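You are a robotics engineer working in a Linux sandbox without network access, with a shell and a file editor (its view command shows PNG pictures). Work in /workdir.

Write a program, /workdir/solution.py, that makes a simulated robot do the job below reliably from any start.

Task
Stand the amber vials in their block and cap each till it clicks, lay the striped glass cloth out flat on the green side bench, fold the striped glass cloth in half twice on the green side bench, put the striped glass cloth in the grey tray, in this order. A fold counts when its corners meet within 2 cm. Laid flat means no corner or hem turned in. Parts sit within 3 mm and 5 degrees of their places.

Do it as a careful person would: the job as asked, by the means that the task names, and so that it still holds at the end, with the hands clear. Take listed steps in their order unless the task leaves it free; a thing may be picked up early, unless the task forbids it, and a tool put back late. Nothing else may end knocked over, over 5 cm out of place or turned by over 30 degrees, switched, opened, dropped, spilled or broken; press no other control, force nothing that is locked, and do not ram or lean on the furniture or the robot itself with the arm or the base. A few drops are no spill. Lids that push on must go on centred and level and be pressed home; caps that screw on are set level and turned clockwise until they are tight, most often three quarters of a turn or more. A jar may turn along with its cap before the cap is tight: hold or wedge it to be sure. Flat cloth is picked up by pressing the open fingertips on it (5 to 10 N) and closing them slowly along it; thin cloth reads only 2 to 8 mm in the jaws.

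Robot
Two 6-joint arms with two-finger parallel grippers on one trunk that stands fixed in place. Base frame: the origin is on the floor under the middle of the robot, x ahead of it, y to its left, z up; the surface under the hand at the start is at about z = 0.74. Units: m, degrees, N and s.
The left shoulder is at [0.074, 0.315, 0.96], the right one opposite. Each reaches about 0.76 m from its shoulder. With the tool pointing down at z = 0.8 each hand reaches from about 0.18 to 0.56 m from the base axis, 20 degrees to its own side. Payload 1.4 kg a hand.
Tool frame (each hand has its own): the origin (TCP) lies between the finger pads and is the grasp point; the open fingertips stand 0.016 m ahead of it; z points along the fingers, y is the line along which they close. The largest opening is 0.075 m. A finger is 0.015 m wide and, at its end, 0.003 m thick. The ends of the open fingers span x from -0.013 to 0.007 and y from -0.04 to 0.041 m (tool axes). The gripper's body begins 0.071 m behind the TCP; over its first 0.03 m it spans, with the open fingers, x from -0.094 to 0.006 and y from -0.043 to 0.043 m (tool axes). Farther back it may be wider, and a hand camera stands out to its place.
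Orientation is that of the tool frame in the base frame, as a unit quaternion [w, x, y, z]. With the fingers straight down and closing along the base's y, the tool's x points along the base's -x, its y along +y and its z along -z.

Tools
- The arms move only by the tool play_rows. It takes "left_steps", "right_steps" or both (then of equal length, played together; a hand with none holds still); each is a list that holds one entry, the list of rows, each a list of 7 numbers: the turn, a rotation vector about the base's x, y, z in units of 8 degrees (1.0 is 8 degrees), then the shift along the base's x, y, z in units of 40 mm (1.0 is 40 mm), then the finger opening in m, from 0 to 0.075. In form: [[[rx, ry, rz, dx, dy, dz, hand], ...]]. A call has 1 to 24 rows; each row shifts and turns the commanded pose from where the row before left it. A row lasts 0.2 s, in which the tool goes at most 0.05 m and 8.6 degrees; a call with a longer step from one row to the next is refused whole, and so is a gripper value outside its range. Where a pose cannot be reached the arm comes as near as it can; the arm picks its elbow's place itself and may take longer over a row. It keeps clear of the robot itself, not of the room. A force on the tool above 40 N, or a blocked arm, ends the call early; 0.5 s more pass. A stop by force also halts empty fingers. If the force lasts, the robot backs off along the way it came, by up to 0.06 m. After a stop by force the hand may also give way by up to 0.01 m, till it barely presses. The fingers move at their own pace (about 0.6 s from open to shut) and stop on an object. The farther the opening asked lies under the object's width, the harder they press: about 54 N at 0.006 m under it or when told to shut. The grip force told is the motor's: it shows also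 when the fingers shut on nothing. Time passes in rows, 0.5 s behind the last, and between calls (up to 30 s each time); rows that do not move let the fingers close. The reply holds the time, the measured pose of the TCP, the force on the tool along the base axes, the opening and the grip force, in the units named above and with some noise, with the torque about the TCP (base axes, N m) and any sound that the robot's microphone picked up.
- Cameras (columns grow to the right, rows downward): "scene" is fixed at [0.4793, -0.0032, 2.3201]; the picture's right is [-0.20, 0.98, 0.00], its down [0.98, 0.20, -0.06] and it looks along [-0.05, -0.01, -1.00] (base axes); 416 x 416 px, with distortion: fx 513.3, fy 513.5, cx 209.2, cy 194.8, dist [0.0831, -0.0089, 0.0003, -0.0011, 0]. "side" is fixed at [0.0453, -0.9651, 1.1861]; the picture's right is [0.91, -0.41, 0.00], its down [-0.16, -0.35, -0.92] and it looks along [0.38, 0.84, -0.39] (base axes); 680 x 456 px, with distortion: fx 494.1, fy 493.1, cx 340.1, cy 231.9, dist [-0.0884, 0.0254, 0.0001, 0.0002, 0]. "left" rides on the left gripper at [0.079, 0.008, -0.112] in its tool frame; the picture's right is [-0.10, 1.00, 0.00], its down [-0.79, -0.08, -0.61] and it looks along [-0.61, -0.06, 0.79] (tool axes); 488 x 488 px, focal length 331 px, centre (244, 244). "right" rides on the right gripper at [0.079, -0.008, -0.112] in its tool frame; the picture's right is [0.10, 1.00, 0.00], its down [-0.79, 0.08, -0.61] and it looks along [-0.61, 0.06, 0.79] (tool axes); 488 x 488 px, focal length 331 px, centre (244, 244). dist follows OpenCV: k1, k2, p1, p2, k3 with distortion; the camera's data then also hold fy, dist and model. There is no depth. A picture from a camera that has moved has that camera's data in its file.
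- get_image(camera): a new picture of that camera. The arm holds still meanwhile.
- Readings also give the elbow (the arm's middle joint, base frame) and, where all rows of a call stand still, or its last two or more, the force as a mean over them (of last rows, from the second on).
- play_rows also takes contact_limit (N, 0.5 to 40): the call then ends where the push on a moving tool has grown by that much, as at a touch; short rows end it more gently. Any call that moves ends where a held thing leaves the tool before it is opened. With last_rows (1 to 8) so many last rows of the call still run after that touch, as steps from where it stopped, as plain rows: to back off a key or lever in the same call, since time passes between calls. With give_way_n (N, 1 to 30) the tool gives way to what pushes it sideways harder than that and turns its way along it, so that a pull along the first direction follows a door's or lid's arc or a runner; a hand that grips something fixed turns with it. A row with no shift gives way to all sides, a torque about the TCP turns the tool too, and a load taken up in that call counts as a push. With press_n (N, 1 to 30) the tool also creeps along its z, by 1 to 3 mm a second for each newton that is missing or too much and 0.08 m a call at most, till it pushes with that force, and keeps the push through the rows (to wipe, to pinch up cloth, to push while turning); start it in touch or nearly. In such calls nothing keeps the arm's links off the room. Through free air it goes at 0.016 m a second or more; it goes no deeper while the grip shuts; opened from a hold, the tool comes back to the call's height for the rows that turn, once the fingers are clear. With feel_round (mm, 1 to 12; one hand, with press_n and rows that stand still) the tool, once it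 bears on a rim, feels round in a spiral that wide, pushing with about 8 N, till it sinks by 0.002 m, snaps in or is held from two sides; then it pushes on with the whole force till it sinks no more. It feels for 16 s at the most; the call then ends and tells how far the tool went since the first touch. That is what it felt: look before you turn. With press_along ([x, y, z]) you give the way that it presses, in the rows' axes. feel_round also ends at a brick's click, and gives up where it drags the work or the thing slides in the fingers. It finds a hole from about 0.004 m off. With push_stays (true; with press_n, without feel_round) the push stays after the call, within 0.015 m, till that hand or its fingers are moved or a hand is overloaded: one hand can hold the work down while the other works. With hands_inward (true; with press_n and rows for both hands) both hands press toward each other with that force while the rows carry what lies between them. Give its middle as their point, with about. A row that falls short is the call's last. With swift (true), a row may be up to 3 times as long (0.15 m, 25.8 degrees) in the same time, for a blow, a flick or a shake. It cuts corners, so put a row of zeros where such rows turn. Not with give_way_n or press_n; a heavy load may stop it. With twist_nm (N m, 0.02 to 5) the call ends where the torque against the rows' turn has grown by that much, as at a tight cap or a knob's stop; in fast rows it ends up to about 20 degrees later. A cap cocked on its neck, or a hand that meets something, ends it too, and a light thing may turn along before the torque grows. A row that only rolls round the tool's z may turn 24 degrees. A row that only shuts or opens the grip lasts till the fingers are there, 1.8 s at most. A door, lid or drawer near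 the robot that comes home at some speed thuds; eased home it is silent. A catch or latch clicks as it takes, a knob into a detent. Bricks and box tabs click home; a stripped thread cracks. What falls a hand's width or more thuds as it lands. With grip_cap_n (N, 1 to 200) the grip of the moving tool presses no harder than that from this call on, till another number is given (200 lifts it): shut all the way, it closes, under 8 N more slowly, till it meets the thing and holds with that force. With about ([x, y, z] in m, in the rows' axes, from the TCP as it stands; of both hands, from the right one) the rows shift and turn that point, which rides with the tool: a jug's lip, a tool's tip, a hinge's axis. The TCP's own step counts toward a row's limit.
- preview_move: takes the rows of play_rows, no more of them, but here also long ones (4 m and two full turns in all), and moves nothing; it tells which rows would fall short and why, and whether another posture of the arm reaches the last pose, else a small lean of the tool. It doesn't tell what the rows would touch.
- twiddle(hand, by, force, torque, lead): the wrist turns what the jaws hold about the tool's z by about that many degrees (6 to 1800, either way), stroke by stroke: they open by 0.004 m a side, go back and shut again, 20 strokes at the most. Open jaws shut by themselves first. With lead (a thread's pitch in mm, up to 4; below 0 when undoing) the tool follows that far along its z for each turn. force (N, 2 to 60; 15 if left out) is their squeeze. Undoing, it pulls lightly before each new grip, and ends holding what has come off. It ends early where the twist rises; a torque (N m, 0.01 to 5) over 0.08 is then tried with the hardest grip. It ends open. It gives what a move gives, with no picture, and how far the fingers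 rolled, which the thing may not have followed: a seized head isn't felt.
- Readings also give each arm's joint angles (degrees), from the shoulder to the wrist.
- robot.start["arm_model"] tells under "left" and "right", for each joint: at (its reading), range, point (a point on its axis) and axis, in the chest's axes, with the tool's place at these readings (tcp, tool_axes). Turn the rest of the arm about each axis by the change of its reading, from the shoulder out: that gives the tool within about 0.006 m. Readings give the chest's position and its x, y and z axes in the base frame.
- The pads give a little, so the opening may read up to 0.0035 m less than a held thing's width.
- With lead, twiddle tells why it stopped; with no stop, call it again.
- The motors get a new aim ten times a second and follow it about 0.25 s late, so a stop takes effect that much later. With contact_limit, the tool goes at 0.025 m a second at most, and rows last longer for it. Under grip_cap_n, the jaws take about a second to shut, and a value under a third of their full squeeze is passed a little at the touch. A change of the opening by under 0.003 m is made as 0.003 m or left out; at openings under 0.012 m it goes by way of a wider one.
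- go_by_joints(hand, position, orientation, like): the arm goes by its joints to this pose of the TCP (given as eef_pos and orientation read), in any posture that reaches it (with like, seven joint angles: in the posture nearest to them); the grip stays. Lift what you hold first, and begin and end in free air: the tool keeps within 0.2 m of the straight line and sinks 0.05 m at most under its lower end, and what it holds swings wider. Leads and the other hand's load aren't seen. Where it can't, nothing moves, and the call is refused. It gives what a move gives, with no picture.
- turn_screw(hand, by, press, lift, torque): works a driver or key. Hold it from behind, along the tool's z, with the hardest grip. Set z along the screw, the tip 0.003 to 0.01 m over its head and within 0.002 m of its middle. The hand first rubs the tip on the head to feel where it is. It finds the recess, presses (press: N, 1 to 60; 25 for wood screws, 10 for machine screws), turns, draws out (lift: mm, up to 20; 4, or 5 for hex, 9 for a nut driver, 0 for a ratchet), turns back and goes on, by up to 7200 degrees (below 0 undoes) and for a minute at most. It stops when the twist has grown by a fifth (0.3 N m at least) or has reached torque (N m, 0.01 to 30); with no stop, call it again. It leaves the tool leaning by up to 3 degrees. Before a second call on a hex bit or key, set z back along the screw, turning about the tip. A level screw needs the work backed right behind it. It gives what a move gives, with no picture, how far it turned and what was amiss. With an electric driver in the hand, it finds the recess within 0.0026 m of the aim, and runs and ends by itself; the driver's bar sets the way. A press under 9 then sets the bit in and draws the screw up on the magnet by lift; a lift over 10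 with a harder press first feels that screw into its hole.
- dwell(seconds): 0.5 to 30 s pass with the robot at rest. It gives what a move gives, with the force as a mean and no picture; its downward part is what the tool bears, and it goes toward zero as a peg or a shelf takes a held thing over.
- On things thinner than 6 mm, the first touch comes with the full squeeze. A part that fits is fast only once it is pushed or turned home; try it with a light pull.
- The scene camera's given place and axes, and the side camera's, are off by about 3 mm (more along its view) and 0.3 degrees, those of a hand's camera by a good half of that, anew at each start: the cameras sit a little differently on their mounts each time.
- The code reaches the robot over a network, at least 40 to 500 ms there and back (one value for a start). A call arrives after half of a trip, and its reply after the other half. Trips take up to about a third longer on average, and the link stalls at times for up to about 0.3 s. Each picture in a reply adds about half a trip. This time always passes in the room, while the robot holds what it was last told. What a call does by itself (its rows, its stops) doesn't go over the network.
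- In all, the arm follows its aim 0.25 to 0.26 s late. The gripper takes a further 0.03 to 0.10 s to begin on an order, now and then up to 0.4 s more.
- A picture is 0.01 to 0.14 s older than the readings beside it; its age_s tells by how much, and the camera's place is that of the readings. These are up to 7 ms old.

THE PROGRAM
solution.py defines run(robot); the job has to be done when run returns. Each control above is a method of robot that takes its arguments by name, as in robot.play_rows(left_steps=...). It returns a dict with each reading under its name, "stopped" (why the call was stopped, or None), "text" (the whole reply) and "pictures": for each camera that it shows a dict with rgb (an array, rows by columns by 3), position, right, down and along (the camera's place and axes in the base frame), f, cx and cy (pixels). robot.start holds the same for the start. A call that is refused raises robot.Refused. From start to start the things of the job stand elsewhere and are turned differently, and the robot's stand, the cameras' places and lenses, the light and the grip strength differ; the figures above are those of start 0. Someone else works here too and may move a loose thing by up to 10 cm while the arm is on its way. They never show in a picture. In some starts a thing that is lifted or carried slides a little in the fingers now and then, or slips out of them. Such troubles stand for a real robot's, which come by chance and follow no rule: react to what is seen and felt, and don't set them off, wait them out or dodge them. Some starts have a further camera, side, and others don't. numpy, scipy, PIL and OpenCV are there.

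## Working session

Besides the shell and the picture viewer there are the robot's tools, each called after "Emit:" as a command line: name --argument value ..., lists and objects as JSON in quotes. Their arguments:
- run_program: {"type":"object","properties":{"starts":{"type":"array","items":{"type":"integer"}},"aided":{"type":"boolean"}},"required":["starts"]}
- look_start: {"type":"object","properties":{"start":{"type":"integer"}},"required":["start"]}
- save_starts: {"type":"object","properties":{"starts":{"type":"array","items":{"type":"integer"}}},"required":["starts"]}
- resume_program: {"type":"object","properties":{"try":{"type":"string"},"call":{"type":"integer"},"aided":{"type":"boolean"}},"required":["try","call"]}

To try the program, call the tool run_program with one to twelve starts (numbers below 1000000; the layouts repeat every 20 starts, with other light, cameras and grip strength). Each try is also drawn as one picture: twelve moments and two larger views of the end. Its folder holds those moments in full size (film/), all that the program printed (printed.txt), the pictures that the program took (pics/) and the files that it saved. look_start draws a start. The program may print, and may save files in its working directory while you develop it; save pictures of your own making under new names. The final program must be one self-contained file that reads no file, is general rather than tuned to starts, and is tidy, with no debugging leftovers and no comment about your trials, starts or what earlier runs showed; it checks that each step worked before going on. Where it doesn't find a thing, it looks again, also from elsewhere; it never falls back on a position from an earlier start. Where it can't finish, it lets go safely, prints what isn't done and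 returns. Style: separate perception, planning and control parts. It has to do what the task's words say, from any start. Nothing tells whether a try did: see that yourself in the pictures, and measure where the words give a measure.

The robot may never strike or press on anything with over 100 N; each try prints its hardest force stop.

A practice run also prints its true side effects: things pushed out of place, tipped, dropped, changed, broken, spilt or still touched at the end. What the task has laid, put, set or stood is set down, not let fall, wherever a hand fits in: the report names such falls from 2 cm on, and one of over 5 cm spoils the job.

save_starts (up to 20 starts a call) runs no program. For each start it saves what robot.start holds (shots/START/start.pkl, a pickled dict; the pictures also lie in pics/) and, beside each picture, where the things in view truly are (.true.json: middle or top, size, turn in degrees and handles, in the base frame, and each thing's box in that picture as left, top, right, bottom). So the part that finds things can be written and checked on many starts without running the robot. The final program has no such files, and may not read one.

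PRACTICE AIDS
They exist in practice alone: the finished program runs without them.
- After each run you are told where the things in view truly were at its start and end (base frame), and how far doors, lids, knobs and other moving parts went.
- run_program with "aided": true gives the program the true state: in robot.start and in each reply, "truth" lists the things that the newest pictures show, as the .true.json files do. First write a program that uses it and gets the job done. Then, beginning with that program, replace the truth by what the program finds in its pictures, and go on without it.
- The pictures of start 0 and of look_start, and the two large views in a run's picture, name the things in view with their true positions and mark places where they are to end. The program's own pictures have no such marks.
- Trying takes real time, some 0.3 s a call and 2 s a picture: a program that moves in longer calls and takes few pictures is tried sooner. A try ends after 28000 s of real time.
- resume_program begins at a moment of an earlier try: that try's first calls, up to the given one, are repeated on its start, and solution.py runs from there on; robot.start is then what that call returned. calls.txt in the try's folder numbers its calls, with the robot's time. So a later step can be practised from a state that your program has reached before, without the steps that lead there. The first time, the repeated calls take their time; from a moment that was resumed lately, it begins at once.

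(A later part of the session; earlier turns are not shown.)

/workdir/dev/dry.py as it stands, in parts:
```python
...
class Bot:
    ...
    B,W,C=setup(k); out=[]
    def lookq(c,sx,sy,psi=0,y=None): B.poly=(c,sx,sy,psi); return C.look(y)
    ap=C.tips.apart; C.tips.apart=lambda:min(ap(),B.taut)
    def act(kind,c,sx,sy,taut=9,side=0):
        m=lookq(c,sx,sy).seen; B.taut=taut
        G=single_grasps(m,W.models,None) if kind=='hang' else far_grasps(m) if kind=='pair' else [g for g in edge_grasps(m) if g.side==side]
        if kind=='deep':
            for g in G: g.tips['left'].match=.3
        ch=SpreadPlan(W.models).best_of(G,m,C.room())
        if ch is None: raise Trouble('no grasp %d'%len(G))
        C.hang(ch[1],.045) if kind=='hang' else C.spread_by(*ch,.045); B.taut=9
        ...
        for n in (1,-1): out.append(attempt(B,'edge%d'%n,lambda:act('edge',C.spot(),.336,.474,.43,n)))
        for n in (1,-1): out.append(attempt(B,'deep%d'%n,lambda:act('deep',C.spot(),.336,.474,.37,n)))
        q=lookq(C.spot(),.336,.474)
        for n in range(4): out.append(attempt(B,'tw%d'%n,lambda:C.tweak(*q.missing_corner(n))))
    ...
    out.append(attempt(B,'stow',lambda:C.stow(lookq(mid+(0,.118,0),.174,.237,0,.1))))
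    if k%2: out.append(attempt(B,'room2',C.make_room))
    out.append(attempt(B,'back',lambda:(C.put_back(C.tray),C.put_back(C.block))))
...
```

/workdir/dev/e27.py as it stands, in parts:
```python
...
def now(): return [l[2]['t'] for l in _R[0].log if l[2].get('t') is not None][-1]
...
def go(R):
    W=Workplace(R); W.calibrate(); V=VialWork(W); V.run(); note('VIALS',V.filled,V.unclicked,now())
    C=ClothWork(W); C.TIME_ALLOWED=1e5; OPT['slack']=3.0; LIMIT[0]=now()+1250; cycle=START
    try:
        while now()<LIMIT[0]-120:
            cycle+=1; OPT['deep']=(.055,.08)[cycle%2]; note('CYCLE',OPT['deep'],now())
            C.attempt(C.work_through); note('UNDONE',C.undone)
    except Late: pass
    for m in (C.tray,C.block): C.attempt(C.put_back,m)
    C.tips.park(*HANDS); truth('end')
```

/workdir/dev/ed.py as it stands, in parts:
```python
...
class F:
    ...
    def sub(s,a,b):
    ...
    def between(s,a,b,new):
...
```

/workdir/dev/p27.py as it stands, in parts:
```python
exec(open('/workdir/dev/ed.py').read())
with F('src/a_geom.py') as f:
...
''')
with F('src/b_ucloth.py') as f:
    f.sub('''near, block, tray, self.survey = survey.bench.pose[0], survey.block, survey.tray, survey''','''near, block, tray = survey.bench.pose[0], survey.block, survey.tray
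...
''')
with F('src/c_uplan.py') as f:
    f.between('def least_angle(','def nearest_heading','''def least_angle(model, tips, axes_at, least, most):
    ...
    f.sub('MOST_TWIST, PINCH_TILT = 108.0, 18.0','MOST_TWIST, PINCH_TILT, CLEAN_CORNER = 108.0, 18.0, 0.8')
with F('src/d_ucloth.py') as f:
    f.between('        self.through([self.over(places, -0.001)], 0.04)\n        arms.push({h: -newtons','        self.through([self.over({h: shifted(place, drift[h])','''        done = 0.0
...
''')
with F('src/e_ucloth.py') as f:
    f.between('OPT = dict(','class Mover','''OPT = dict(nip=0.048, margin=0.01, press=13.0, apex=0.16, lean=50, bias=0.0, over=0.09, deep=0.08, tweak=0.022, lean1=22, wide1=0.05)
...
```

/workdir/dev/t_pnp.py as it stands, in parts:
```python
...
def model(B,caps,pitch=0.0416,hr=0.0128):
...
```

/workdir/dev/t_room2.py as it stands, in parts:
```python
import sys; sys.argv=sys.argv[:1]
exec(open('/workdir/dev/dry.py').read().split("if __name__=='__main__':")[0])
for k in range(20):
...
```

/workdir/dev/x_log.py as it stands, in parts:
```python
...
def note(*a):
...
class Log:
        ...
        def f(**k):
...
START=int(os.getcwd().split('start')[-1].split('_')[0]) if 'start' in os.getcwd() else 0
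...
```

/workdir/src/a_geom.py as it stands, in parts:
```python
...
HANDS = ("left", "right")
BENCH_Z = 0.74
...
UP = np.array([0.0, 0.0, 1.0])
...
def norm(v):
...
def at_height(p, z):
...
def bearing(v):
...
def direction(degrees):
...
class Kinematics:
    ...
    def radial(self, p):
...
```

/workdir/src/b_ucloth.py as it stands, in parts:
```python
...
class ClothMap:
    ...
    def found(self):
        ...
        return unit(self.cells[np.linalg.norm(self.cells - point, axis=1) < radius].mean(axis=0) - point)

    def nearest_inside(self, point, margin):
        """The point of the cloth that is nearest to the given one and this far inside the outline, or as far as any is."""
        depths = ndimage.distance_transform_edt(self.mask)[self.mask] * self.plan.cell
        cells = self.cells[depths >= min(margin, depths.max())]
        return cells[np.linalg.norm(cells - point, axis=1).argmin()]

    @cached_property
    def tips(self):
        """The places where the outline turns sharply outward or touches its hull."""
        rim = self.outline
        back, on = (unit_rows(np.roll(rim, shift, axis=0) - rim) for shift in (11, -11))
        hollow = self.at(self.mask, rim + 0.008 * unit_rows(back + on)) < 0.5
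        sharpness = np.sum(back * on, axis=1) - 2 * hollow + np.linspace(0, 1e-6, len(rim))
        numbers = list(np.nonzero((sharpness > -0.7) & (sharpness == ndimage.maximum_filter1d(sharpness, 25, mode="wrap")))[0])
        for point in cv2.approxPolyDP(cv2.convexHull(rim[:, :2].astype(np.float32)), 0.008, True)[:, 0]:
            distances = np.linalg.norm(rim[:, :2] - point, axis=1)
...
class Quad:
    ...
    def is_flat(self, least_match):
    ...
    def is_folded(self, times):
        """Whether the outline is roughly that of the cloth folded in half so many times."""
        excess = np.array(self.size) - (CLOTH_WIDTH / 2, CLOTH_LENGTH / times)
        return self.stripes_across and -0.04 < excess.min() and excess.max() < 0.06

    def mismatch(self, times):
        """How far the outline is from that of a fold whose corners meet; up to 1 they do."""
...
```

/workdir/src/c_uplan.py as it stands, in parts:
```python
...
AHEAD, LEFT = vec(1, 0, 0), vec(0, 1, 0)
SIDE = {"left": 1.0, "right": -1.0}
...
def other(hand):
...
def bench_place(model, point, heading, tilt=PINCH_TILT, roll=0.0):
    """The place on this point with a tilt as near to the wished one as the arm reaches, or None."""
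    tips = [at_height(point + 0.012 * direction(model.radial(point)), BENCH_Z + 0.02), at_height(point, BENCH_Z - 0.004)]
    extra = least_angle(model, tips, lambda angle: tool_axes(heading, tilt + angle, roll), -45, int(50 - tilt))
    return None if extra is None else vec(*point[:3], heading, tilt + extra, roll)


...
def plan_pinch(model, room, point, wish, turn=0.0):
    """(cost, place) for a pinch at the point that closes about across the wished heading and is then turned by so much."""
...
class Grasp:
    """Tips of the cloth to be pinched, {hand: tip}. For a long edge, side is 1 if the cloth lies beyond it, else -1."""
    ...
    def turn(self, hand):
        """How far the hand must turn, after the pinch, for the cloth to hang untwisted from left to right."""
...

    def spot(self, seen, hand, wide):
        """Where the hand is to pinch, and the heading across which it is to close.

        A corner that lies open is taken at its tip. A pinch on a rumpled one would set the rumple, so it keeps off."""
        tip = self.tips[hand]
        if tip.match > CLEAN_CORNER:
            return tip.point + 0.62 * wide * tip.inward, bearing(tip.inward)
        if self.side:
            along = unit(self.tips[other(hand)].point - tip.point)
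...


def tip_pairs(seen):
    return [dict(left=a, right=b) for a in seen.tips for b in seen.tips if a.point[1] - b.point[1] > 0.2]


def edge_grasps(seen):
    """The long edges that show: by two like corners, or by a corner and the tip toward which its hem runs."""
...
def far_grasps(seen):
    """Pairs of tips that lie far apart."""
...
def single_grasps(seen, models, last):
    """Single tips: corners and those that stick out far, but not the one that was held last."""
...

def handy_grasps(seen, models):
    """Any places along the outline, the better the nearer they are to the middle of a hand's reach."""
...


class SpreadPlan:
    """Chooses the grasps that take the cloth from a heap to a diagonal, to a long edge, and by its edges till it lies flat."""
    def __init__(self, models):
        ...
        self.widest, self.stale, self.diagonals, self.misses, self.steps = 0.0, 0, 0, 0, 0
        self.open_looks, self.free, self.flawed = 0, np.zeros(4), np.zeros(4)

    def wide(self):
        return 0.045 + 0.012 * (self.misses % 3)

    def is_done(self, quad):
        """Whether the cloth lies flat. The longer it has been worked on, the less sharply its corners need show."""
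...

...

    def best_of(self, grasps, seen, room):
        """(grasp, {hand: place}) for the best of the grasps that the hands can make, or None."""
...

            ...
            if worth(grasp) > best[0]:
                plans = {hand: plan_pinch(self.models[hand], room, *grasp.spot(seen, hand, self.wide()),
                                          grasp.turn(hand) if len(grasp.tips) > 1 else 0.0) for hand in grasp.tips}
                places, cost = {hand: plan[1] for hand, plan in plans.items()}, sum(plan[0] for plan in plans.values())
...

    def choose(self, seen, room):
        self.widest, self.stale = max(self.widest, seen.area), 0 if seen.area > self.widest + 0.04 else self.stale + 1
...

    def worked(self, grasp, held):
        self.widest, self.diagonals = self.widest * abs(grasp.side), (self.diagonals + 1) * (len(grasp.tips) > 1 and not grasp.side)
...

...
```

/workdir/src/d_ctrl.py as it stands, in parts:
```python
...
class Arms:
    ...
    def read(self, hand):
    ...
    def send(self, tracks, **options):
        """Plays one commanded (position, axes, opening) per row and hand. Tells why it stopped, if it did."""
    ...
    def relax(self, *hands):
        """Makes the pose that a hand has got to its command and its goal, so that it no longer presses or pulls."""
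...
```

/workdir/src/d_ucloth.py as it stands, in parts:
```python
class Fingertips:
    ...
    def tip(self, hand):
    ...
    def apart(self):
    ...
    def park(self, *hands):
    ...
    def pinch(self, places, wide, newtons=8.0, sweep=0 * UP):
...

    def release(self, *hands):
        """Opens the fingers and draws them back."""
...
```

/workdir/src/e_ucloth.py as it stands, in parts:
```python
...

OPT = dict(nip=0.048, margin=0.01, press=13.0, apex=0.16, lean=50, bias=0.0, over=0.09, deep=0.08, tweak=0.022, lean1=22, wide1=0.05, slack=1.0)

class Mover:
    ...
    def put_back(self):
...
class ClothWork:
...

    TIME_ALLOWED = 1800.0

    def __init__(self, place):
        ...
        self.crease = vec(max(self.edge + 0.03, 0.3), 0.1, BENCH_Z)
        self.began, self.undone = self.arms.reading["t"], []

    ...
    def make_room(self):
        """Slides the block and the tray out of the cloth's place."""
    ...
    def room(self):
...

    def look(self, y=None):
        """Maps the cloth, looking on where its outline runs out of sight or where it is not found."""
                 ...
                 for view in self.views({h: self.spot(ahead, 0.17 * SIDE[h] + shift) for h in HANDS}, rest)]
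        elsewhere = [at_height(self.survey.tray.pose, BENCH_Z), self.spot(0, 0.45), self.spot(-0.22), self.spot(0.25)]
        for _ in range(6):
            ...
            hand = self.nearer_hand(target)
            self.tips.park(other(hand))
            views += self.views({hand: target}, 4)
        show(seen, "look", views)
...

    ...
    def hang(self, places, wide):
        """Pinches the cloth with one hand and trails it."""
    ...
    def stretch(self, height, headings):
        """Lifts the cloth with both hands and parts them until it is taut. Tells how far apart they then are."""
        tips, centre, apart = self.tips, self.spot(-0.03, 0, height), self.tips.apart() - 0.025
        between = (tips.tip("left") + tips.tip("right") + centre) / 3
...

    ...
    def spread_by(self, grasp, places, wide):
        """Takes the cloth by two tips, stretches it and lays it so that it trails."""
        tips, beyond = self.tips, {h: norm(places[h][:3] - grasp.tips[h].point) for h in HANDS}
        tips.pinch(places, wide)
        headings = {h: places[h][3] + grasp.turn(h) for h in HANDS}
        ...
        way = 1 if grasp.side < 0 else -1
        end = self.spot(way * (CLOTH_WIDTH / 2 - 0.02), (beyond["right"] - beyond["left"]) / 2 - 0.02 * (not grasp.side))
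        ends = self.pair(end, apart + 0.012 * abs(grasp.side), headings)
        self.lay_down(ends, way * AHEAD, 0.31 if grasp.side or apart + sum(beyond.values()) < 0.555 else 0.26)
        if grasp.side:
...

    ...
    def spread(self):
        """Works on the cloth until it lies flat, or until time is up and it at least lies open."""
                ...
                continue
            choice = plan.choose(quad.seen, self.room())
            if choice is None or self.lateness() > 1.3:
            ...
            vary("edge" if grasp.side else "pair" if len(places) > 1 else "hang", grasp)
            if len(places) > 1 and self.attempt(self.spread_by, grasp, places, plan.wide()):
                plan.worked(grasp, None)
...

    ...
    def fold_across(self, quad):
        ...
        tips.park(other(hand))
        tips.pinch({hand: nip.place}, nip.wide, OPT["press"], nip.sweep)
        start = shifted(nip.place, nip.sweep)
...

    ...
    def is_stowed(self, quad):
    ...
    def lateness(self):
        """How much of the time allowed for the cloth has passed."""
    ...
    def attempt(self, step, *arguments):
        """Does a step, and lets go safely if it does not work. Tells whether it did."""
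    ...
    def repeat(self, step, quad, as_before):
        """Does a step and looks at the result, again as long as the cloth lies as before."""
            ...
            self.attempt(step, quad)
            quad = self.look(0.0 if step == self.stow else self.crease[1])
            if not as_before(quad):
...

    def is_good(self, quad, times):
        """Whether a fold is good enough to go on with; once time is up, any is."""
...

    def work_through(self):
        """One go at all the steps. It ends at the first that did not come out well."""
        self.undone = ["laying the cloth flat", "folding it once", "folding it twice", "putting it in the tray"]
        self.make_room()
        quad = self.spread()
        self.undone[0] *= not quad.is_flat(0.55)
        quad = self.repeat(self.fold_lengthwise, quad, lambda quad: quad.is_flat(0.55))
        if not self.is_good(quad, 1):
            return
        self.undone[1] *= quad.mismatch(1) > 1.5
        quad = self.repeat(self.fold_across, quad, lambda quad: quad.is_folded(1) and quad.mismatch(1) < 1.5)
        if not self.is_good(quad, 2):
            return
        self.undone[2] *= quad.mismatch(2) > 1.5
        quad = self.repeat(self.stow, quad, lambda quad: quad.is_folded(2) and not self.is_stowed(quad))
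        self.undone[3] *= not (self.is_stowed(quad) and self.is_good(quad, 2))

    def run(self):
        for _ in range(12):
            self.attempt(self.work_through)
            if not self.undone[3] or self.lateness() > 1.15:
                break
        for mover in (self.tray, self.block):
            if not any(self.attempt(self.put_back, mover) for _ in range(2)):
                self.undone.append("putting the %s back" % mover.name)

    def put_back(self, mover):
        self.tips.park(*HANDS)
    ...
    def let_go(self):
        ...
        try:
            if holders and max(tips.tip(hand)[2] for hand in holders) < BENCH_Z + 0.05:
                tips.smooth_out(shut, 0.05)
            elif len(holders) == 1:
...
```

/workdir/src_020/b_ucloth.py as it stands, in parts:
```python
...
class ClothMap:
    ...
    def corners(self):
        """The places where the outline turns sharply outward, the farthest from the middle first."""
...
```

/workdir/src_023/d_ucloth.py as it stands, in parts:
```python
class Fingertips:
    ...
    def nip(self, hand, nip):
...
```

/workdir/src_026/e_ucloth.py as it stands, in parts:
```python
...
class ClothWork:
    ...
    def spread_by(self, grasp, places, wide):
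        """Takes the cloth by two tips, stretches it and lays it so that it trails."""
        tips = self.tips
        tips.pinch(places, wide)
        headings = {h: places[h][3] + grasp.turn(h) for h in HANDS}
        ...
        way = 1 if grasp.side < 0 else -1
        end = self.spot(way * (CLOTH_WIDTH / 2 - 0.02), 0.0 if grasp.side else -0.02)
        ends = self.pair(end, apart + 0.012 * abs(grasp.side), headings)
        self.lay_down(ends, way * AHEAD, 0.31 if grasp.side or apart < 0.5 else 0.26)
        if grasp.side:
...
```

View /workdir/dev/m0.png

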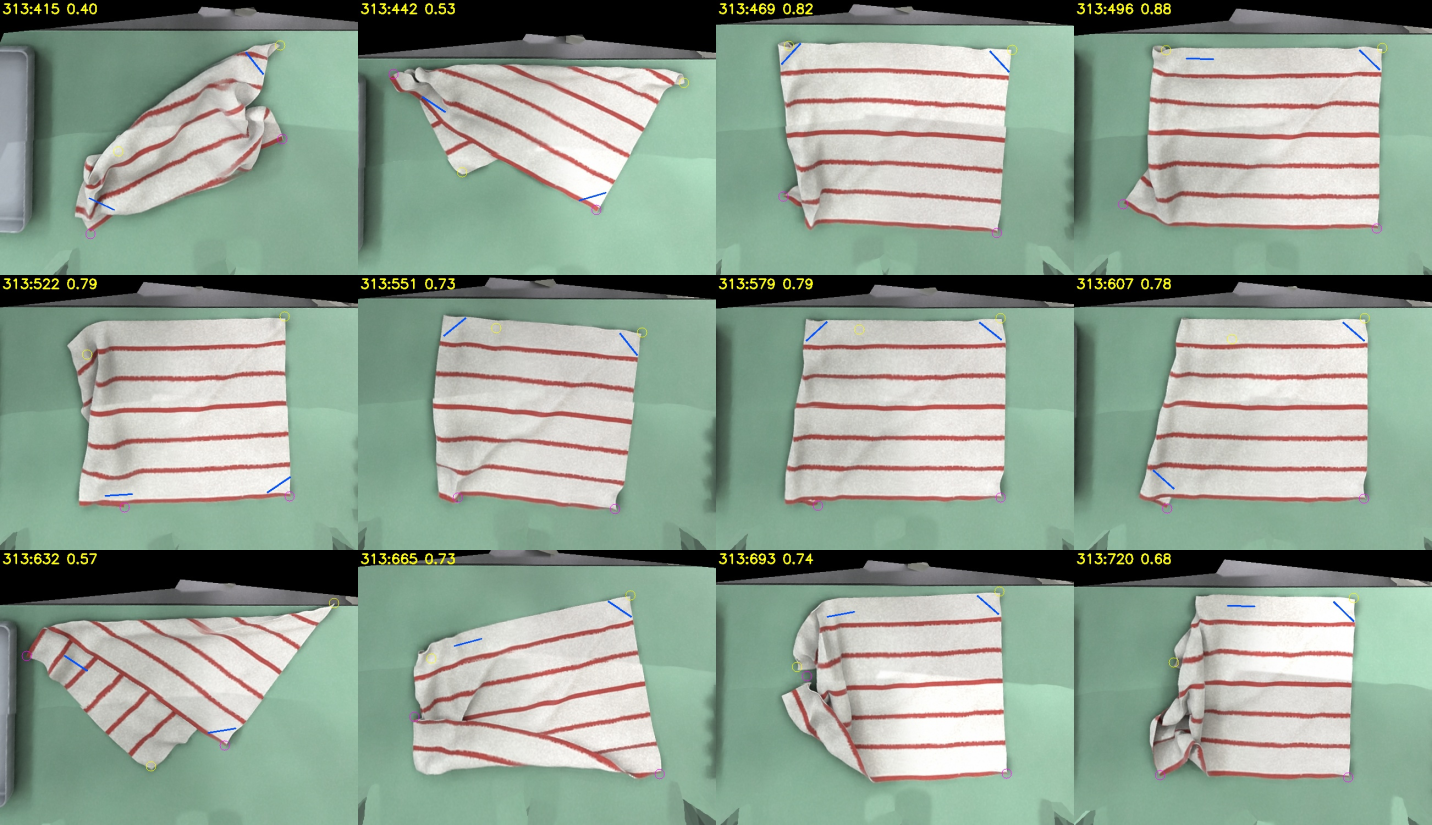

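```bash
cd /workdir; cat > dev/t_x.py <<'E'
import pickle,glob,sys,numpy as np
for d in sorted(glob.glob('/workdir/runs/%s_start*'%sys.argv[1])):
    L=pickle.load(open(d+'/log.pkl','rb')); k0=0
    for n,(c,k,r) in enumerate(L):
        s=r.get('stopped') or ''
        if s and 'held thing' not in s: print(d[-3:],n,'STOP',s[:110],[(h[0],r[h+'_eef_pos'],r[h+'_force']) for h in ('left','right') if h+'_steps' in k])
        for a in r:
            if 'out of reach' in a and k0<4:
                k0+=1; h=a.split()[0]; print(d[-3:],n,'REACH',h[0],len(k[h+'_steps'][0]),r[a][7:75],r[h+'_eef_pos'],r[h+'_joint angles'])
E
python3 dev/t_x.py 027 | cut -c1-250; grep -h -B3 "a place is out of reach" runs/027_start*/note.txt | grep -v "^--" | cut -c1-220 | head -40
```

```text
300 112 STOP stopped in row 2 (left hand): it sank and bears again, or is held from two sides; the commanded pose is now th [('l', [0.4404, 0.4022, 0.7866], [0.8, -0.6, -0.5])]
300 174 STOP stopped in row 2 (left hand): it sank and bears again, or is held from two sides; the commanded pose is now th [('l', [0.4423, 0.3175, 0.806], [-0.4, -0.4, 1.2])]
300 520 REACH l 14 row 6: the arm would meet the other arm; short by 0.018 m and 1.0 de [0.3279, 0.1598, 0.8989] [28.3, 9.8, 0.0, 111.8, 49.0, 88.1, -12.0]
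300 520 REACH r 14 row 6: the arm would meet the other arm; short by 0.014 m and 2.0 de [0.3297, 0.0016, 0.8944] [46.5, 31.4, 0.0, 82.9, 59.1, 97.1, 47.8]
300 571 REACH l 15 row 9: the arm would meet the other arm; short by 0.007 m and 0.0 de [0.37, 0.0979, 1.0021] [35.2, 23.2, 0.0, 70.4, 80.2, 83.3, -48.8]
300 574 REACH l 14 row 2: the arm would meet the other arm; short by 0.002 m and 3.0 de [0.369, 0.0976, 1.0023] [35.3, 23.2, 0.0, 70.4, 80.1, 83.4, -48.0]
303 157 STOP stopped in row 2 (left hand): it sank and bears again, or is held from two sides; the commanded pose is now th [('l', [0.4385, 0.1082, 0.8144], [-0.2, 0.5, 0.7])]
303 207 STOP stopped in row 2 (left hand): it sank and bears again, or is held from two sides; the commanded pose is now th [('l', [0.4426, 0.1959, 0.8075], [0.2, 0.0, -0.2])]
305 769 STOP stopped in row 3 (left hand): the force on the tool passed its limit at 40 N (the readings are from after the  [('l', [0.3139, 0.1944, 0.7579], [0.5, 0.1, 1.0])]
306 263 STOP stopped in row 2 (left hand): it sank and bears again, or is held from two sides; the commanded pose is now th [('l', [0.4917, 0.2586, 0.8076], [1.2, -0.2, 0.6])]
307 218 STOP stopped in row 2 (left hand): it sank and bears again, or is held from two sides; the commanded pose is now th [('l', [0.3911, 0.2929, 0.8078], [0.2, -0.1, 1.2])]
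307 607 REACH l 3 row 2: the arm would meet the robot's body; short by 0.011 m and 2.0 [0.3078, 0.1609, 0.7572] [29.6, 19.9, 0.0, 139.7, 3.4, 96.7, 24.4]
307 721 REACH r 3 row 2: the arm would meet the robot's body; short by 0.011 m and 2.0 [0.2777, -0.122, 0.7619] [37.4, 19.0, 0.0, 139.3, 4.6, 88.3, 5.3]
307 862 REACH l 13 row 6: the arm would meet the other arm; short by 0.009 m and 2.0 de [0.366, 0.0866, 0.9131] [34.1, 21.1, 0.0, 93.6, 56.8, 100.2, 53.4]
307 862 REACH r 13 row 6: the arm would meet the other arm; short by 0.019 m and 2.0 de [0.4123, -0.0244, 0.9094] [36.8, 33.8, 0.0, 76.3, 53.1, 91.4, 17.8]
308 45 STOP stopped in row 2 (left hand): it sank and bears again, or is held from two sides; the commanded pose is now th [('l', [0.3761, 0.4656, 0.7872], [0.5, -0.8, -0.2])]
308 206 STOP stopped in row 2 (left hand): it sank and bears again, or is held from two sides; the commanded pose is now th [('l', [0.3847, 0.5064, 0.8083], [0.3, 0.0, 1.2])]
310 72 STOP stopped in row 2 (left hand): it sank and bears again, or is held from two sides; the commanded pose is now th [('l', [0.385, 0.5668, 0.7895], [0.8, 0.2, 0.4])]
310 440 REACH l 17 (row 17: the arm would meet the other arm; short by 0.028 m and 0.0  [0.3143, 0.1425, 0.7789] [36.8, 28.3, 0.0, 118.6, 33.8, 87.4, -50.0]
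310 442 STOP stopped in row 1 (left hand): the arm was blocked (forearm on the other arm); the commanded pose is now the me [('l', [0.3131, 0.1417, 0.7782], [0.0, -0.5, 0.4]), ('r', [0.3189, -0.0866, 0.7676], [-0.2, -0.5, 2.8])]
310 445 REACH r 3 row 1: the arm would meet the other arm; short by 0.017 m and 0.0 de [0.315, -0.0896, 0.7685] [42.3, 33.8, 0.0, 111.7, 31.3, 88.1, -29.0]
310 516 REACH l 3 row 2: the arm would meet the robot's body; short by 0.004 m and 0.0 [0.2855, 0.1738, 0.7657] [28.4, 17.6, 0.0, 139.1, 12.6, 95.7, 27.8]
310 521 REACH l 2 row 2: the arm would meet the robot's body; short by 0.006 m and 0.0 [0.287, 0.1514, 0.7655] [31.8, 19.6, 0.0, 136.1, 13.7, 95.5, 31.2]
312 102 STOP stopped in row 2 (left hand): it sank and bears again, or is held from two sides; the commanded pose is now th [('l', [0.3881, 0.3508, 0.7894], [0.0, -0.2, -0.6])]
312 721 STOP stopped in row 8 (left hand): the arm was blocked (arm near the other arm); the commanded pose is now the meas [('l', [0.3248, 0.1435, 0.7565], [0.6, -0.4, -0.2]), ('r', [0.3185, -0.0092, 0.7609], [1.5, -0.3, 0.8])]
312 724 STOP stopped in row 1 (left hand): the arm was blocked (arm near the other arm); the commanded pose is now the meas [('l', [0.3248, 0.1437, 0.7565], [-0.4, -0.2, 1.5]), ('r', [0.3187, -0.0096, 0.7608], [-0.2, -0.8, 0.2])]
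312 724 REACH l 2 row 1: the arm would meet the other arm; short by 0.01 m and 1.0 deg [0.3248, 0.1437, 0.7565] [31.7, 24.2, 0.0, 132.5, 7.6, 99.1, 27.4]
312 724 REACH r 2 row 1: the arm would meet the other arm; short by 0.01 m and 1.0 deg [0.3187, -0.0096, 0.7608] [48.9, 39.0, 0.0, 103.9, 28.9, 102.9, 50.5]
312 727 REACH r 1 row 1: the arm would meet the other arm; short by 0.013 m and 2.0 de [0.3189, -0.0096, 0.7609] [48.9, 39.0, 0.0, 103.9, 28.9, 102.9, 50.5]
312 730 REACH r 3 row 1: the arm would meet the other arm; short by 0.02 m and 1.0 deg [0.3164, -0.0116, 0.7614] [49.0, 39.0, 0.0, 103.8, 29.8, 102.9, 50.5]
312 1039 STOP stopped in row 6 (left hand): the arm was blocked (arm near the other arm); the commanded pose is now the meas [('l', [0.3363, 0.1258, 0.7568], [1.7, -0.7, 0.5]), ('r', [0.3229, -0.0166, 0.7602], [-0.9, -0.3, 3.5])]
312 1042 STOP stopped in row 1 (left hand): the arm was blocked (arm near the other arm); the commanded pose is now the meas [('l', [0.3362, 0.1251, 0.7567], [-1.0, 0.3, 1.3]), ('r', [0.3241, -0.0155, 0.7605], [0.5, 0.4, 0.2])]
312 1047 STOP stopped in row 1 (left hand): the arm was blocked (arm near the other arm); the commanded pose is now the meas [('l', [0.3365, 0.1253, 0.7568], [0.2, -0.6, 0.3]), ('r', [0.3244, -0.0156, 0.7605], [0.8, -0.1, 0.3])]
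313 231 STOP stopped in row 2 (left hand): it sank and bears again, or is held from two sides; the commanded pose is now th [('l', [0.4905, 0.0592, 0.812], [0.9, 0.6, 1.2])]
313 280 STOP stopped in row 2 (left hand): it sank and bears again, or is held from two sides; the commanded pose is now th [('l', [0.4929, 0.1468, 0.8078], [0.1, 0.6, -0.1])]
313 727 REACH r 14 row 2: the arm would meet the other arm; short by 0.016 m and 0.0 de [0.3301, 0.0223, 0.8052] [51.0, 37.6, 0.0, 94.3, 37.6, 103.9, 50.8]
316 196 STOP stopped in row 2 (left hand): it sank and bears again, or is held from two sides; the commanded pose is now th [('l', [0.4411, 0.4558, 0.808], [0.7, 0.2, 0.5])]
316 218 STOP stopped in row 2 (left hand): it sank and bears again, or is held from two sides; the commanded pose is now th [('l', [0.4416, 0.4958, 0.808], [0.7, 0.5, -0.1])]
316 596 REACH r 6 row 5: the arm would meet the other arm; short by 0.002 m and 6.0 de [0.3519, -0.0764, 0.7677] [41.4, 32.8, 0.0, 113.8, 22.8, 110.6, 54.2]
316 600 REACH l 3 row 1: the arm would meet the other arm; short by 0.017 m and 0.0 de [0.3329, 0.1116, 0.7672] [37.8, 26.6, 0.0, 124.7, 15.4, 105.6, 38.5]
319 80 STOP stopped in row 2 (left hand): it sank and bears again, or is held from two sides; the commanded pose is now th [('l', [0.4371, 0.3594, 0.7851], [0.4, 0.1, -0.5])]
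319 193 STOP stopped in row 2 (left hand): it sank and bears again, or is held from two sides; the commanded pose is now th [('l', [0.4431, 0.3613, 0.8066], [0.3, -0.4, 0.6])]
```

```bash
cd /workdir; cat dev/t_ear.py; python3 dev/t_ear.py 026 | cut -c1-330 | head -30; grep -n "^Q\|^V \|TROUB" runs/027_start305/note.txt | head -14; python3 dev/pick.py 027 3 0.75 20 630 20 480 305:310 305:338 305:364 301:379 303:341 307:601 2>&1 | tail -2; python3 dev/t_hist.py 027 1 | egrep "^(301|303)"
```

```text
import re,sys,glob,numpy as np
def C(l): return np.array(eval(re.search(r'\[\[.*\]\]',l).group(0)),float)
def inset(c):
    d=lambda i,j:np.linalg.norm((c[i]-c[j])[:2]); s={0:1,1:0,2:3,3:2}; l={0:3,3:0,1:2,2:1}; g={0:2,2:0,1:3,3:1}
    return np.array([min(581-d(i,g[i]),1.4*(332-d(i,s[i]))+8,1.4*(472-d(i,l[i]))+8) for i in range(4)])
for run in sys.argv[1:]:
  for d in sorted(glob.glob('/workdir/runs/%s_start*'%run)):
    L=open(d+'/note.txt',errors='ignore').read().split('\n'); S=[]; act=None
    for i,l in enumerate(L):
        if l.startswith('T look') and '[[' in l: S.append(dict(c=C(l),n=l.split()[3],a=0,act='',op='',bad=''))
        elif S and l.startswith('Q '): S[-1]['a']=float(l.split()[1])
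        elif S and l.startswith('V '): v=eval(l.split(' ',2)[2]); S[-1]['act']=l.split()[1][0]+{1:'<',-1:'>',0:''}[v['side']]
        elif S and l.startswith('  lifted'): S[-1]['op']=[round(float(x)*1e3,1) for x in re.findall(r'0\.\d+',l)]
        elif S and l.startswith('TROUBLE'): S[-1]['bad']='!'
    out=[]
    for a,b in zip(S,S[1:]):
        if a['a']>.9 and b['a']>.9 and a['act'].startswith('e') and not a['bad']:
            ia,ib=inset(a['c']),inset(b['c']); x=a['c'][:,0]; held=(x<np.median(x))==(a['act']=='e<')
            for k in range(4):
                if max(ia[k],ib[k])>22: out.append('#%s c%d %s %d>%d'%(a['n'],k,'HELD%.1f'%a['op'][int(a['c'][k,1]<a['c'][:,1].mean())] if held[k] else 'free'+a['act'][1],ia[k],ib[k]))
    if out: print(d[-12:],'; '.join(out))
026_start208 #148 c1 free< 11>31
026_start238 #147 c2 HELD3.8 23>6; #147 c3 free< 43>30; #175 c1 HELD1.8 7>26; #175 c3 free< 30>27
026_start248 #371 c3 free> 83>41; #398 c3 free> 41>44
026_start268 #129 c3 free> 35>24; #157 c3 free> 24>54
026_start270 #216 c3 free< 28>13
026_start276 #183 c1 HELD2.4 3>25
137:Q 0.28 [101. 272. 166. 236.] [ 0.4   0.    0.   -0.04] 55 31 
138:V hang {'side': 0, 'merit': 1.6, 'm': [0.4]}
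142:Q 0.28 [299. 129. 324. 119.] [ 0.   0.  -0.4  0. ] 26 17 
143:V pair {'side': 0, 'merit': 3.6, 'm': [0.0, -0.13]}
149:Q 0.38 [397. 194. 393.  94.] [0.   0.16 0.96 0.46] 36 39 
150:V edge {'side': -1, 'merit': 1.3, 'm': [0.46, 0.96]}
157:Q 0.96 [456. 326. 452. 318.] [0.8  0.92 0.84 0.82] 18 9 
158:V edge {'side': 1, 'merit': 4.0, 'm': [0.8, 0.92]}
165:Q 0.96 [458. 323. 454. 323.] [0.83 0.88 0.75 0.91] 10 4 
166:V edge {'side': 1, 'merit': 4.0, 'm': [0.83, 0.88]}
172:TROUBLE the hands were stopped: stopped in row 12 (left hand): the held thing left the tool; the commanded pose is now the measured one
174:Q 0.39 [408.  73. 447. 138.] [0.72 0.4  0.   0.  ] 82 47 
175:V edge {'side': 1, 'merit': 1.2, 'm': [0.72, 0.4]}
182:Q 0.54 [427. 193. 288. 262.] [ 0.    0.    0.46 -0.1 ] 51 37 
                         ~~~~~~~~~~~~~~~~~~~~~~~~~~~~~~~~~~~~~~~~~~~~~~~~~~~~~~~~~~~~~~~^^^^^^^^^^^^^
TypeError: 'NoneType' object is not subscriptable
301 [V 330] [C0.055] 23#306 h 28#330 p 36#362 p 39#391 e> 64#419 e> 74#446 e< 98F#480 FOLD1 50#502
303 [V 307] [C0.055] 25#285 h 34#309 p 52#336 e> 69#369 e< 98F#396 FOLD1 49#422
```

```bash
cd /workdir; python3 dev/pick.py 027 3 0.75 20 630 20 480 305:310 305:338 305:364 301:446 301:480 301:502 2>&1 | tail -2; grep -A3 "^T look # 338\|^T look # 364" runs/027_start305/note.txt | grep "^T look" | cut -c1-200; grep -h "measures\|mismatch\|^T turned\|midline" runs/027_start30[13]/note.txt | cut -c1-200; tail -5 runs/027_start301/note.txt | head -1;  grep -h "^T look" runs/027_start30[13]/note.txt | tail -1
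```

```text
T look # 338 t None [[288,-205,746],[615,-188,749],[616,266,744],[296,255,741]] 0.97 top 0.754 d01,32,03,12,02,13 327 320 460 454 573 545
T look # 364 t None [[282,-211,749],[602,-187,748],[598,270,744],[275,250,741]] 0.96 top 0.753 d01,32,03,12,02,13 320 323 461 457 575 545
  midline [[437.0, 259.0], [449.0, -209.0]]
T turned # 489 t None [[446,-210,773],[459,-212,773],[440,262,772],[425,261,774]] 0.11 top 0.939 d01,32,03,12,02,13 13 15 471 474 472 474
  measures [171. 169. 164. 164. 166.] [472. 475. 479.] [-3.  4.] [178. 480.] [0.92 0.92 0.94 0.93] 11
  mismatch 1.16
  measures [171. 169. 164. 164. 166.] [472. 475. 479.] [-3.  4.] [178. 480.] [0.92 0.92 0.94 0.93] 11
  measures [171. 169. 164. 164. 166.] [472. 475. 479.] [-3.  4.] [178. 480.] [0.92 0.92 0.94 0.93] 11
    self.undone[1] *= quad.mismatch(1) > 1.5
  midline [[449.0, 255.0], [433.0, -213.0]]
T turned # 409 t None [[457,258,773],[456,251,772],[445,-220,777],[429,-209,776]] 0.12 top 0.942 d01,32,03,12,02,13 7 19 467 471 478 460
  measures [168. 167. 165. 163. 161.] [470. 475. 483.] [-10.   3.] [176. 484.] [0.81 0.85 0.91 0.82] 17
  mismatch 1.36
  measures [168. 167. 165. 163. 161.] [470. 475. 483.] [-10.   3.] [176. 484.] [0.81 0.85 0.91 0.82] 17
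  measures [168. 167. 165. 163. 161.] [470. 475. 483.] [-10.   3.] [176. 484.] [0.81 0.85 0.91 0.82] 17
    self.undone[1] *= quad.mismatch(1) > 1.5
  File "solution.py", line 2460, in work_through
T look # 422 t None [[449,341,741],[454,336,742],[454,-140,746],[450,-133,741]] 0.5 top 0.758 d01,32,03,12,02,13 7 9 474 476 481 469
```

View /workdir/dev/m0.png

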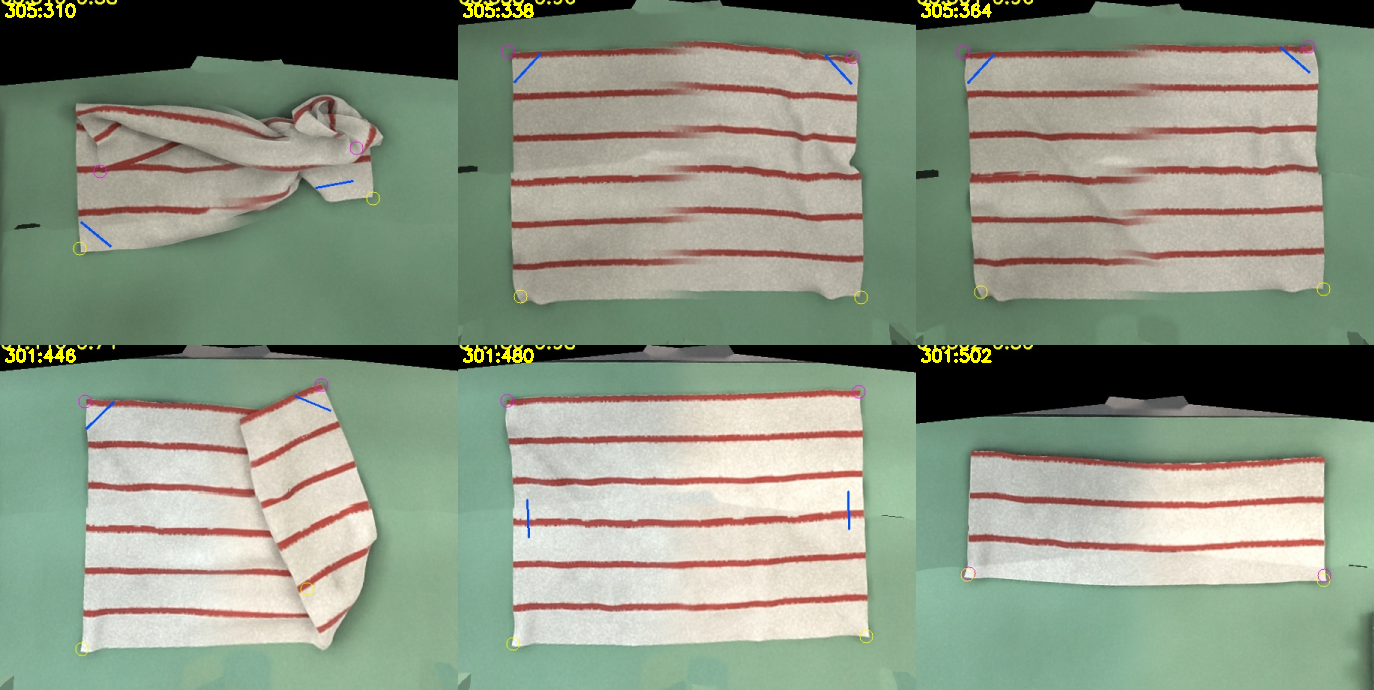

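```bash
cd /workdir; cat > dev/t_slip.py <<'E'
import pickle,glob,sys,re,numpy as np
for run in sys.argv[1:]:
  for d in sorted(glob.glob('/workdir/runs/%s_start*'%run)):
    L=pickle.load(open(d+'/log.pkl','rb'))
    for n,(c,k,r) in enumerate(L):
        s=r.get('stopped') or ''
        if 'held thing' in s and 'left_steps' in k and 'right_steps' in k and r['left_eef_pos'][2]>.79:
            h='left' if 'left hand' in s else 'right'; P=[q for q in L[:n] if q[0]=='play_rows'][-3:]
            ap=lambda r:int(1e3*np.linalg.norm(np.array(r['left_eef_pos'])-r['right_eef_pos']))
            print(d[-3:],n,h[0],s[11:17],'/',len(k['left_steps'][0]),'z %.2f'%r['left_eef_pos'][2],'apart',[ap(q[2]) for q in P],ap(r),'op',[q[2][h+'_opening'] for q in P],'Fy',[q[2][h+'_force'][1] for q in P],'rows',[len(q[1].get('left_steps',[[]])[0]) for q in P])
E
python3 dev/t_slip.py 026 027 | cut -c1-200; for f in runs/02[67]_start*/note.txt; do awk '/^V /{v=$0} /taut/{ if (v ~ /edge/ && v ~ /merit.: (3.[6-9]|4)/) print $2,$3 }' $f; done | sort -k2 | tr '\n' ';'
```

```text
218 131 r row 13 / 13 z 1.12 apart [422, 399, 390] 355 op [0.045, 0.0021, 0.0021] Fy [-1.4, -1.7, 0.4] rows [3, 11, 3]
248 129 l row 13 / 13 z 1.12 apart [393, 380, 368] 352 op [0.0449, 0.0137, 0.0137] Fy [2.1, 1.2, -0.2] rows [3, 11, 4]
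248 294 r row 11 / 18 z 1.02 apart [590, 566, 562] 528 op [0.0567, 0.0118, 0.0118] Fy [0.8, -1.4, -0.2] rows [3, 13, 3]
305 375 l row 12 / 12 z 1.07 apart [369, 396, 412] 424 op [0.0015, 0.0015, 0.0015] Fy [-0.5, -1.6, -3.1] rows [1, 1, 1]
313 775 r row 3  / 15 z 0.84 apart [323, 322, 314] 299 op [0.0445, 0.0013, 0.0008] Fy [0.1, -2.0, -0.9] rows [3, 11, 4]
316 428 r row 1  / 1 z 1.11 apart [336, 361, 385] 408 op [0.002, 0.002, 0.002] Fy [1.4, 1.3, 1.3] rows [1, 1, 1]
0.211 0.190;0.257 0.235;0.266 0.242;0.270 0.250;0.295 0.278;0.303 0.284;0.317 0.290;0.315 0.295;0.320 0.297;0.319 0.299;0.322 0.303;0.330 0.303;0.334 0.310;0.346 0.314;0.349 0.328;0.351 0.329;0.358 0.332;0.361 0.334;0.368 0.337;0.357 0.341;0.371 0.345;0.372 0.347;0.369 0.350;0.370 0.352;0.385 0.363;0.390 0.367;0.400 0.369;0.396 0.372;0.414 0.393;0.422 0.402;0.429 0.404;0.436 0.415;0.436 0.417;0.443 0.417;0.438 0.419;0.444 0.419;0.444 0.420;0.440 0.421;0.442 0.421;0.443 0.421;0.438 0.423;0.448 0.425;0.446 0.427;0.444 0.428;0.448 0.428;0.452 0.429;
```

```bash
cd /workdir; python3 - <<'E'
exec(open('/workdir/dev/ed.py').read())
with F('src/b_ucloth.py') as f:
    f.between('    def nearest_inside(','    @cached_property\n    def tips','')
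with F('src/c_uplan.py') as f:
    f.sub('''    tips = [at_height(point + 0.012 * direction(model.radial(point)), BENCH_Z + 0.02), at_height(point, BENCH_Z - 0.004)]
''','''    tips = [at_height(point + out * direction(model.radial(point)), BENCH_Z + up) for out, up in ((0.012, 0.02), (-0.015, -0.004))]
''')
    f.between('\n    def spot(self, seen','\n\ndef tip_pairs','')
    f.sub('def best_of(self, grasps, seen, room):','def best_of(self, grasps, room):')
    f.sub('''plans = {hand: plan_pinch(self.models[hand], room, *grasp.spot(seen, hand, self.wide()),
                                          grasp.turn(hand) if len(grasp.tips) > 1 else 0.0) for hand in grasp.tips}''',
'''plans = {hand: plan_pinch(self.models[hand], room, tip.point + 0.62 * self.wide * tip.inward, bearing(tip.inward),
                                          grasp.turn(hand) if len(grasp.tips) > 1 else 0.0) for hand, tip in grasp.tips.items()}''')
    f.between('    def wide(self):','    def is_done','')
    f.sub('self.open_looks, self.free, self.flawed = 0, np.zeros(4), np.zeros(4)','self.open_looks, self.free, self.flawed, self.wide = 0, np.zeros(4), np.zeros(4), None')
    f.between('    def choose(self','    def worked','''    def choose(self, quad, room):
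        """(grasp, {hand: place}) for the next step, or None. Sets how wide the fingers are to open."""
        seen, fresh = quad.seen, self.steps == self.misses
        self.widest, self.stale = max(self.widest, seen.area), 0 if seen.area > self.widest + 0.04 else self.stale + 1
        self.steps, self.wide = self.steps + 1, OPT["top"] + 0.006 * self.misses
        choice = self.best_of(unfolding_grasps(quad), room) if fresh and self.misses < 2 else None
        if choice is not None:
            return choice
        self.wide = 0.045 + 0.012 * (self.misses % 3)
        edges = [grasp for grasp in edge_grasps(seen) if self.stale < (9 if seen.area > 0.88 else 4 if grasp.merit > 2 else 3)]
        pairs = far_grasps(seen) if self.diagonals < 2 and (not fresh or seen.area > 0.4) else []
        for grasps in (edges, pairs, single_grasps(seen, self.models, self.held)):
            choice = choice or self.best_of(grasps, room)
        return choice or self.best_of(handy_grasps(seen, self.models), room)

''')
    f.sub('def handy_grasps(','''def unfolding_grasps(quad):
    """For a cloth that lies folded, the free corners of its top layer."""
    left, right = (min(quad.seen.tips, key=lambda tip: norm(tip.point - corner)) for corner in quad.corners[[3, 2]])
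    return [Grasp(0, dict(left=left, right=right), -1)] * quad.is_folded(1) + [Grasp(0, dict(left=left))] * quad.is_folded(2)


def handy_grasps(''')
with F('src/b_ucloth.py') as f:
    f.sub('return self.stripes_across and -0.04 < excess.min() and excess.max() < 0.06','return bool(self.stripes_across and -0.04 < excess.min() and excess.max() < 0.06 and self.seen.area > 0.4 / times)')
with F('src/d_ucloth.py') as f:
    f.sub('    def release(self','''    def part(self):
        """Moves each hand out to its own side, away from the other."""
        for hand in HANDS:
            p, R = self.arms.told[hand]
            self.arms.send({hand: [(p + 0.045 * SIDE[hand] * LEFT + 0.01 * UP, R, self.arms.jaws[hand])]})
            self.arms.relax(hand)

    def release(self''')
with F('src/e_ucloth.py') as f:
    f.sub('deep=0.08, ','top=0.036, ')
    f.between('    def look(self, y=None):','        elsewhere =','''    def look(self, hand=None):
        """Maps the cloth, looking on where its outline runs out of sight or where it is not found.

        Both hands look over the cloth's place; the left one alone over the folded cloth, the right one alone into the tray."""
        if hand is None:
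            stations = [{h: self.spot(ahead, 0.17 * SIDE[h]) for h in HANDS} for ahead in (-0.11, 0.09)]
        else:
            self.tips.park(other(hand))
            middle = self.crease + 0.075 * AHEAD if hand == "left" else at_height(self.survey.tray.pose, BENCH_Z)
            stations = [{hand: middle + way * (0.14 if hand == "left" else 0.06) * LEFT} for way in (1, -1)]
        views = self.views(stations[0], 7) + self.views(stations[1], 1 if hand is None else 3)
''')
    f.sub('''        tips, beyond = self.tips, {h: norm(places[h][:3] - grasp.tips[h].point) for h in HANDS}
''','''        tips = self.tips
''')
    f.sub('(beyond["right"] - beyond["left"]) / 2 - 0.02 * (not grasp.side))','0.0 if grasp.side else -0.02)')
    f.sub('apart + sum(beyond.values()) < 0.555','apart < 0.5')
    f.sub('self.tips.apart() - 0.025','max(self.tips.apart() - 0.025, 0.23)')
    f.sub('plan.choose(quad.seen, self.room())','plan.choose(quad, self.room())')
    f.sub('plan.wide()','plan.wide')
    f.sub('self.look(0.0 if step == self.stow else self.crease[1])','self.look("right" if step == self.stow else "left")')
    f.sub('''        tips.park(other(hand))
        tips.pinch({hand: nip.place}''','''        tips.pinch({hand: nip.place}''')
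    f.between('    def work_through(self):','    def put_back(self, mover)','''    def work_through(self):
        """One go at all the steps. It ends at the first that did not come out well."""
        done = self.done = dict.fromkeys(self.STEPS, False)
        self.make_room()
        quad = self.spread()
        done[self.STEPS[0]] = quad.is_flat(0.55)
        quad = self.repeat(self.fold_lengthwise, quad, lambda quad: quad.is_flat(0.55))
        if not self.is_good(quad, 1):
            return
        done[self.STEPS[1]] = quad.mismatch(1) < 1.5
        quad = self.repeat(self.fold_across, quad, lambda quad: quad.is_folded(1) and quad.mismatch(1) < 1.5)
        if not self.is_good(quad, 2):
            return
        quad = self.repeat(self.stow, quad, lambda quad: quad.is_folded(2) and not self.is_stowed(quad))
        done[self.STEPS[2]] = quad.mismatch(2) < 1.5
        done[self.STEPS[3]] = self.is_stowed(quad) and self.is_good(quad, 2)

    def run(self):
        for _ in range(12):
            self.attempt(self.work_through)
            if self.done[self.STEPS[3]] or self.lateness() > 1.15:
                break
        for mover in (self.tray, self.block):
            self.done["put the %s back" % mover.name] = any(self.attempt(self.put_back, mover) for _ in range(2))

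''')
    f.sub('    TIME_ALLOWED = 1800.0\n','''    STEPS = ("lay the cloth flat", "fold the cloth once", "fold the cloth twice", "put the cloth in the tray")
    TIME_ALLOWED = 1800.0
''')
    f.sub('self.began, self.undone = self.arms.reading["t"], []','self.began, self.done = self.arms.reading["t"], dict.fromkeys(self.STEPS, False)')
    f.sub('''        try:
            if holders and max(''','''        if tips.apart() < 0.26:
            tips.part()
        try:
            if holders and max(''')
with F('dev/dry.py') as f:
    f.sub('return C.look(y)','return C.look(y and "left")')
    f.sub('''        ch=SpreadPlan(W.models).best_of(G,m,C.room())''','''        P=SpreadPlan(W.models); P.wide=.045; ch=P.best_of(G,C.room())''')
    f.sub('''        for n in (1,-1): out.append(attempt(B,'deep%d'%n,lambda:act('deep',C.spot(),.336,.474,.37,n)))
''','''        def unf(c,sx,sy):
            P=SpreadPlan(W.models); g,pl=P.choose(lookq(c,sx,sy),C.room()); assert P.wide<.04; B.taut=.43
            C.hang(pl,P.wide) if len(pl)==1 else C.spread_by(g,pl,P.wide); B.taut=9
        out.append(attempt(B,'unf1',lambda:unf(C.crease+(.07,0,0),.168,.474))); out.append(attempt(B,'unf2',lambda:unf(C.crease+(.07,.118,0),.174,.237)))
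''')
    f.sub("    if k%2: out","    out.append(attempt(B,'lookt',lambda:C.look('right')))\n    if k%2: out")
with F('dev/e27.py') as f:
    f.sub("OPT['deep']=(.055,.08)[cycle%2]; note('CYCLE',OPT['deep'],now())","note('CYCLE',cycle-START,now())")
    f.sub("note('UNDONE',C.undone)","note('DONE',[int(v) for v in C.done.values()])")
    f.sub('now()+1250','now()+1100')
E
(python3 dev/dry.py 18 5 & python3 dev/dry.py 10 13; wait) 2>&1 | cut -c1-900
```

```text
10 edge 0.19 mid 0.08  room 21s g352 t258 l36 | hang 39s g64 t198 l88 | diag 40s g213 t225 l53 | edge1 44s g175 t226 l68 | edge-1 43s g204 t202 l25 | unf1 41s g191 t202 l32 | unf2 39s g186 t177@5/trai187/lay170:4/5 l69 | tw0 13s g234 t353 l16 | tw1 12s g262 t257 l16 | tw2 14s g263 t258 l23 | tw3 14s g292 t366 l23 | f1 32s g215 t224 l30 | f2 34s g175 t188@look147/view133:6/7 l52 | stow 49s g176 t188@look147/view133:6/7 l52 | lookt 13s g351 t259 l24 | back 36s g334 t257 l35 
18 edge 0.29 mid 0.02  room 33s g352 t258 l20 | hang 40s g146 t231 l80 | diag 40s g210 t310 l55 | edge1 42s g186 t310 l69 | edge-1 42s g185 t218 l32 | unf1 48s g189 t218 l37 | unf2 43s g147 t230 l80 | tw0 12s g240 t296 l16 | tw1 12s g220 t276 l18 | tw2 14s g221 t275 l30 | tw3 14s g308 t296 l30 | f1 32s g219 t264 l33 | f2 34s g191 t211 l53 | stow 51s g192 t206 l53 | lookt 13s g360 t281 l24 | back 34s g380 t294 l21 
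13 edge 0.29 mid 0.02  room 39s g352 t258 l42 | hang 40s g134 t236 l86 | diag 40s g209 t308 l56 | edge1 42s g185 t309 l69 | edge-1 43s g184 t218 l32 | unf1 48s g190 t218 l37 | unf2 44s g147 t230 l80 | tw0 12s g239 t296 l16 | tw1 12s g220 t275 l18 | tw2 14s g222 t275 l30 | tw3 14s g306 t296 l30 | f1 32s g219 t263 l33 | f2 35s g191 t211 l53 | stow 51s g192 t205 l53 | lookt 13s g360 t281 l24 | room2 20s g362 t278 l5 | back 31s g464 t379 l41 
5 edge 0.14 mid 0.02  room 35s g352 t258 l20 | hang 40s g119 t191@5/trai187/lay170:4/5 l79 | diag 39s g212 t272 l42 | edge1 42s g176 t273 l55 | edge-1 41s g173 t221 l23 | unf1 40s g184 t221 l24 | unf2 39s g135 t185@5/trai187/lay170:4/5 l75 | tw0 13s g241 t330 l12 | tw1 13s g269 t297 l11 | tw2 14s g271 t297 l20 | tw3 14s g289 t331 l20 | f1 33s g214 t251 l29 | f2 35s g176 t188@look147/view133:6/7 l52 | stow 50s g176 t188@look147/view133:6/7 l52 | lookt 13s g351 t259 l24 | room2 20s g362 t257 l5 | back 26s g478 t409 l21 
```

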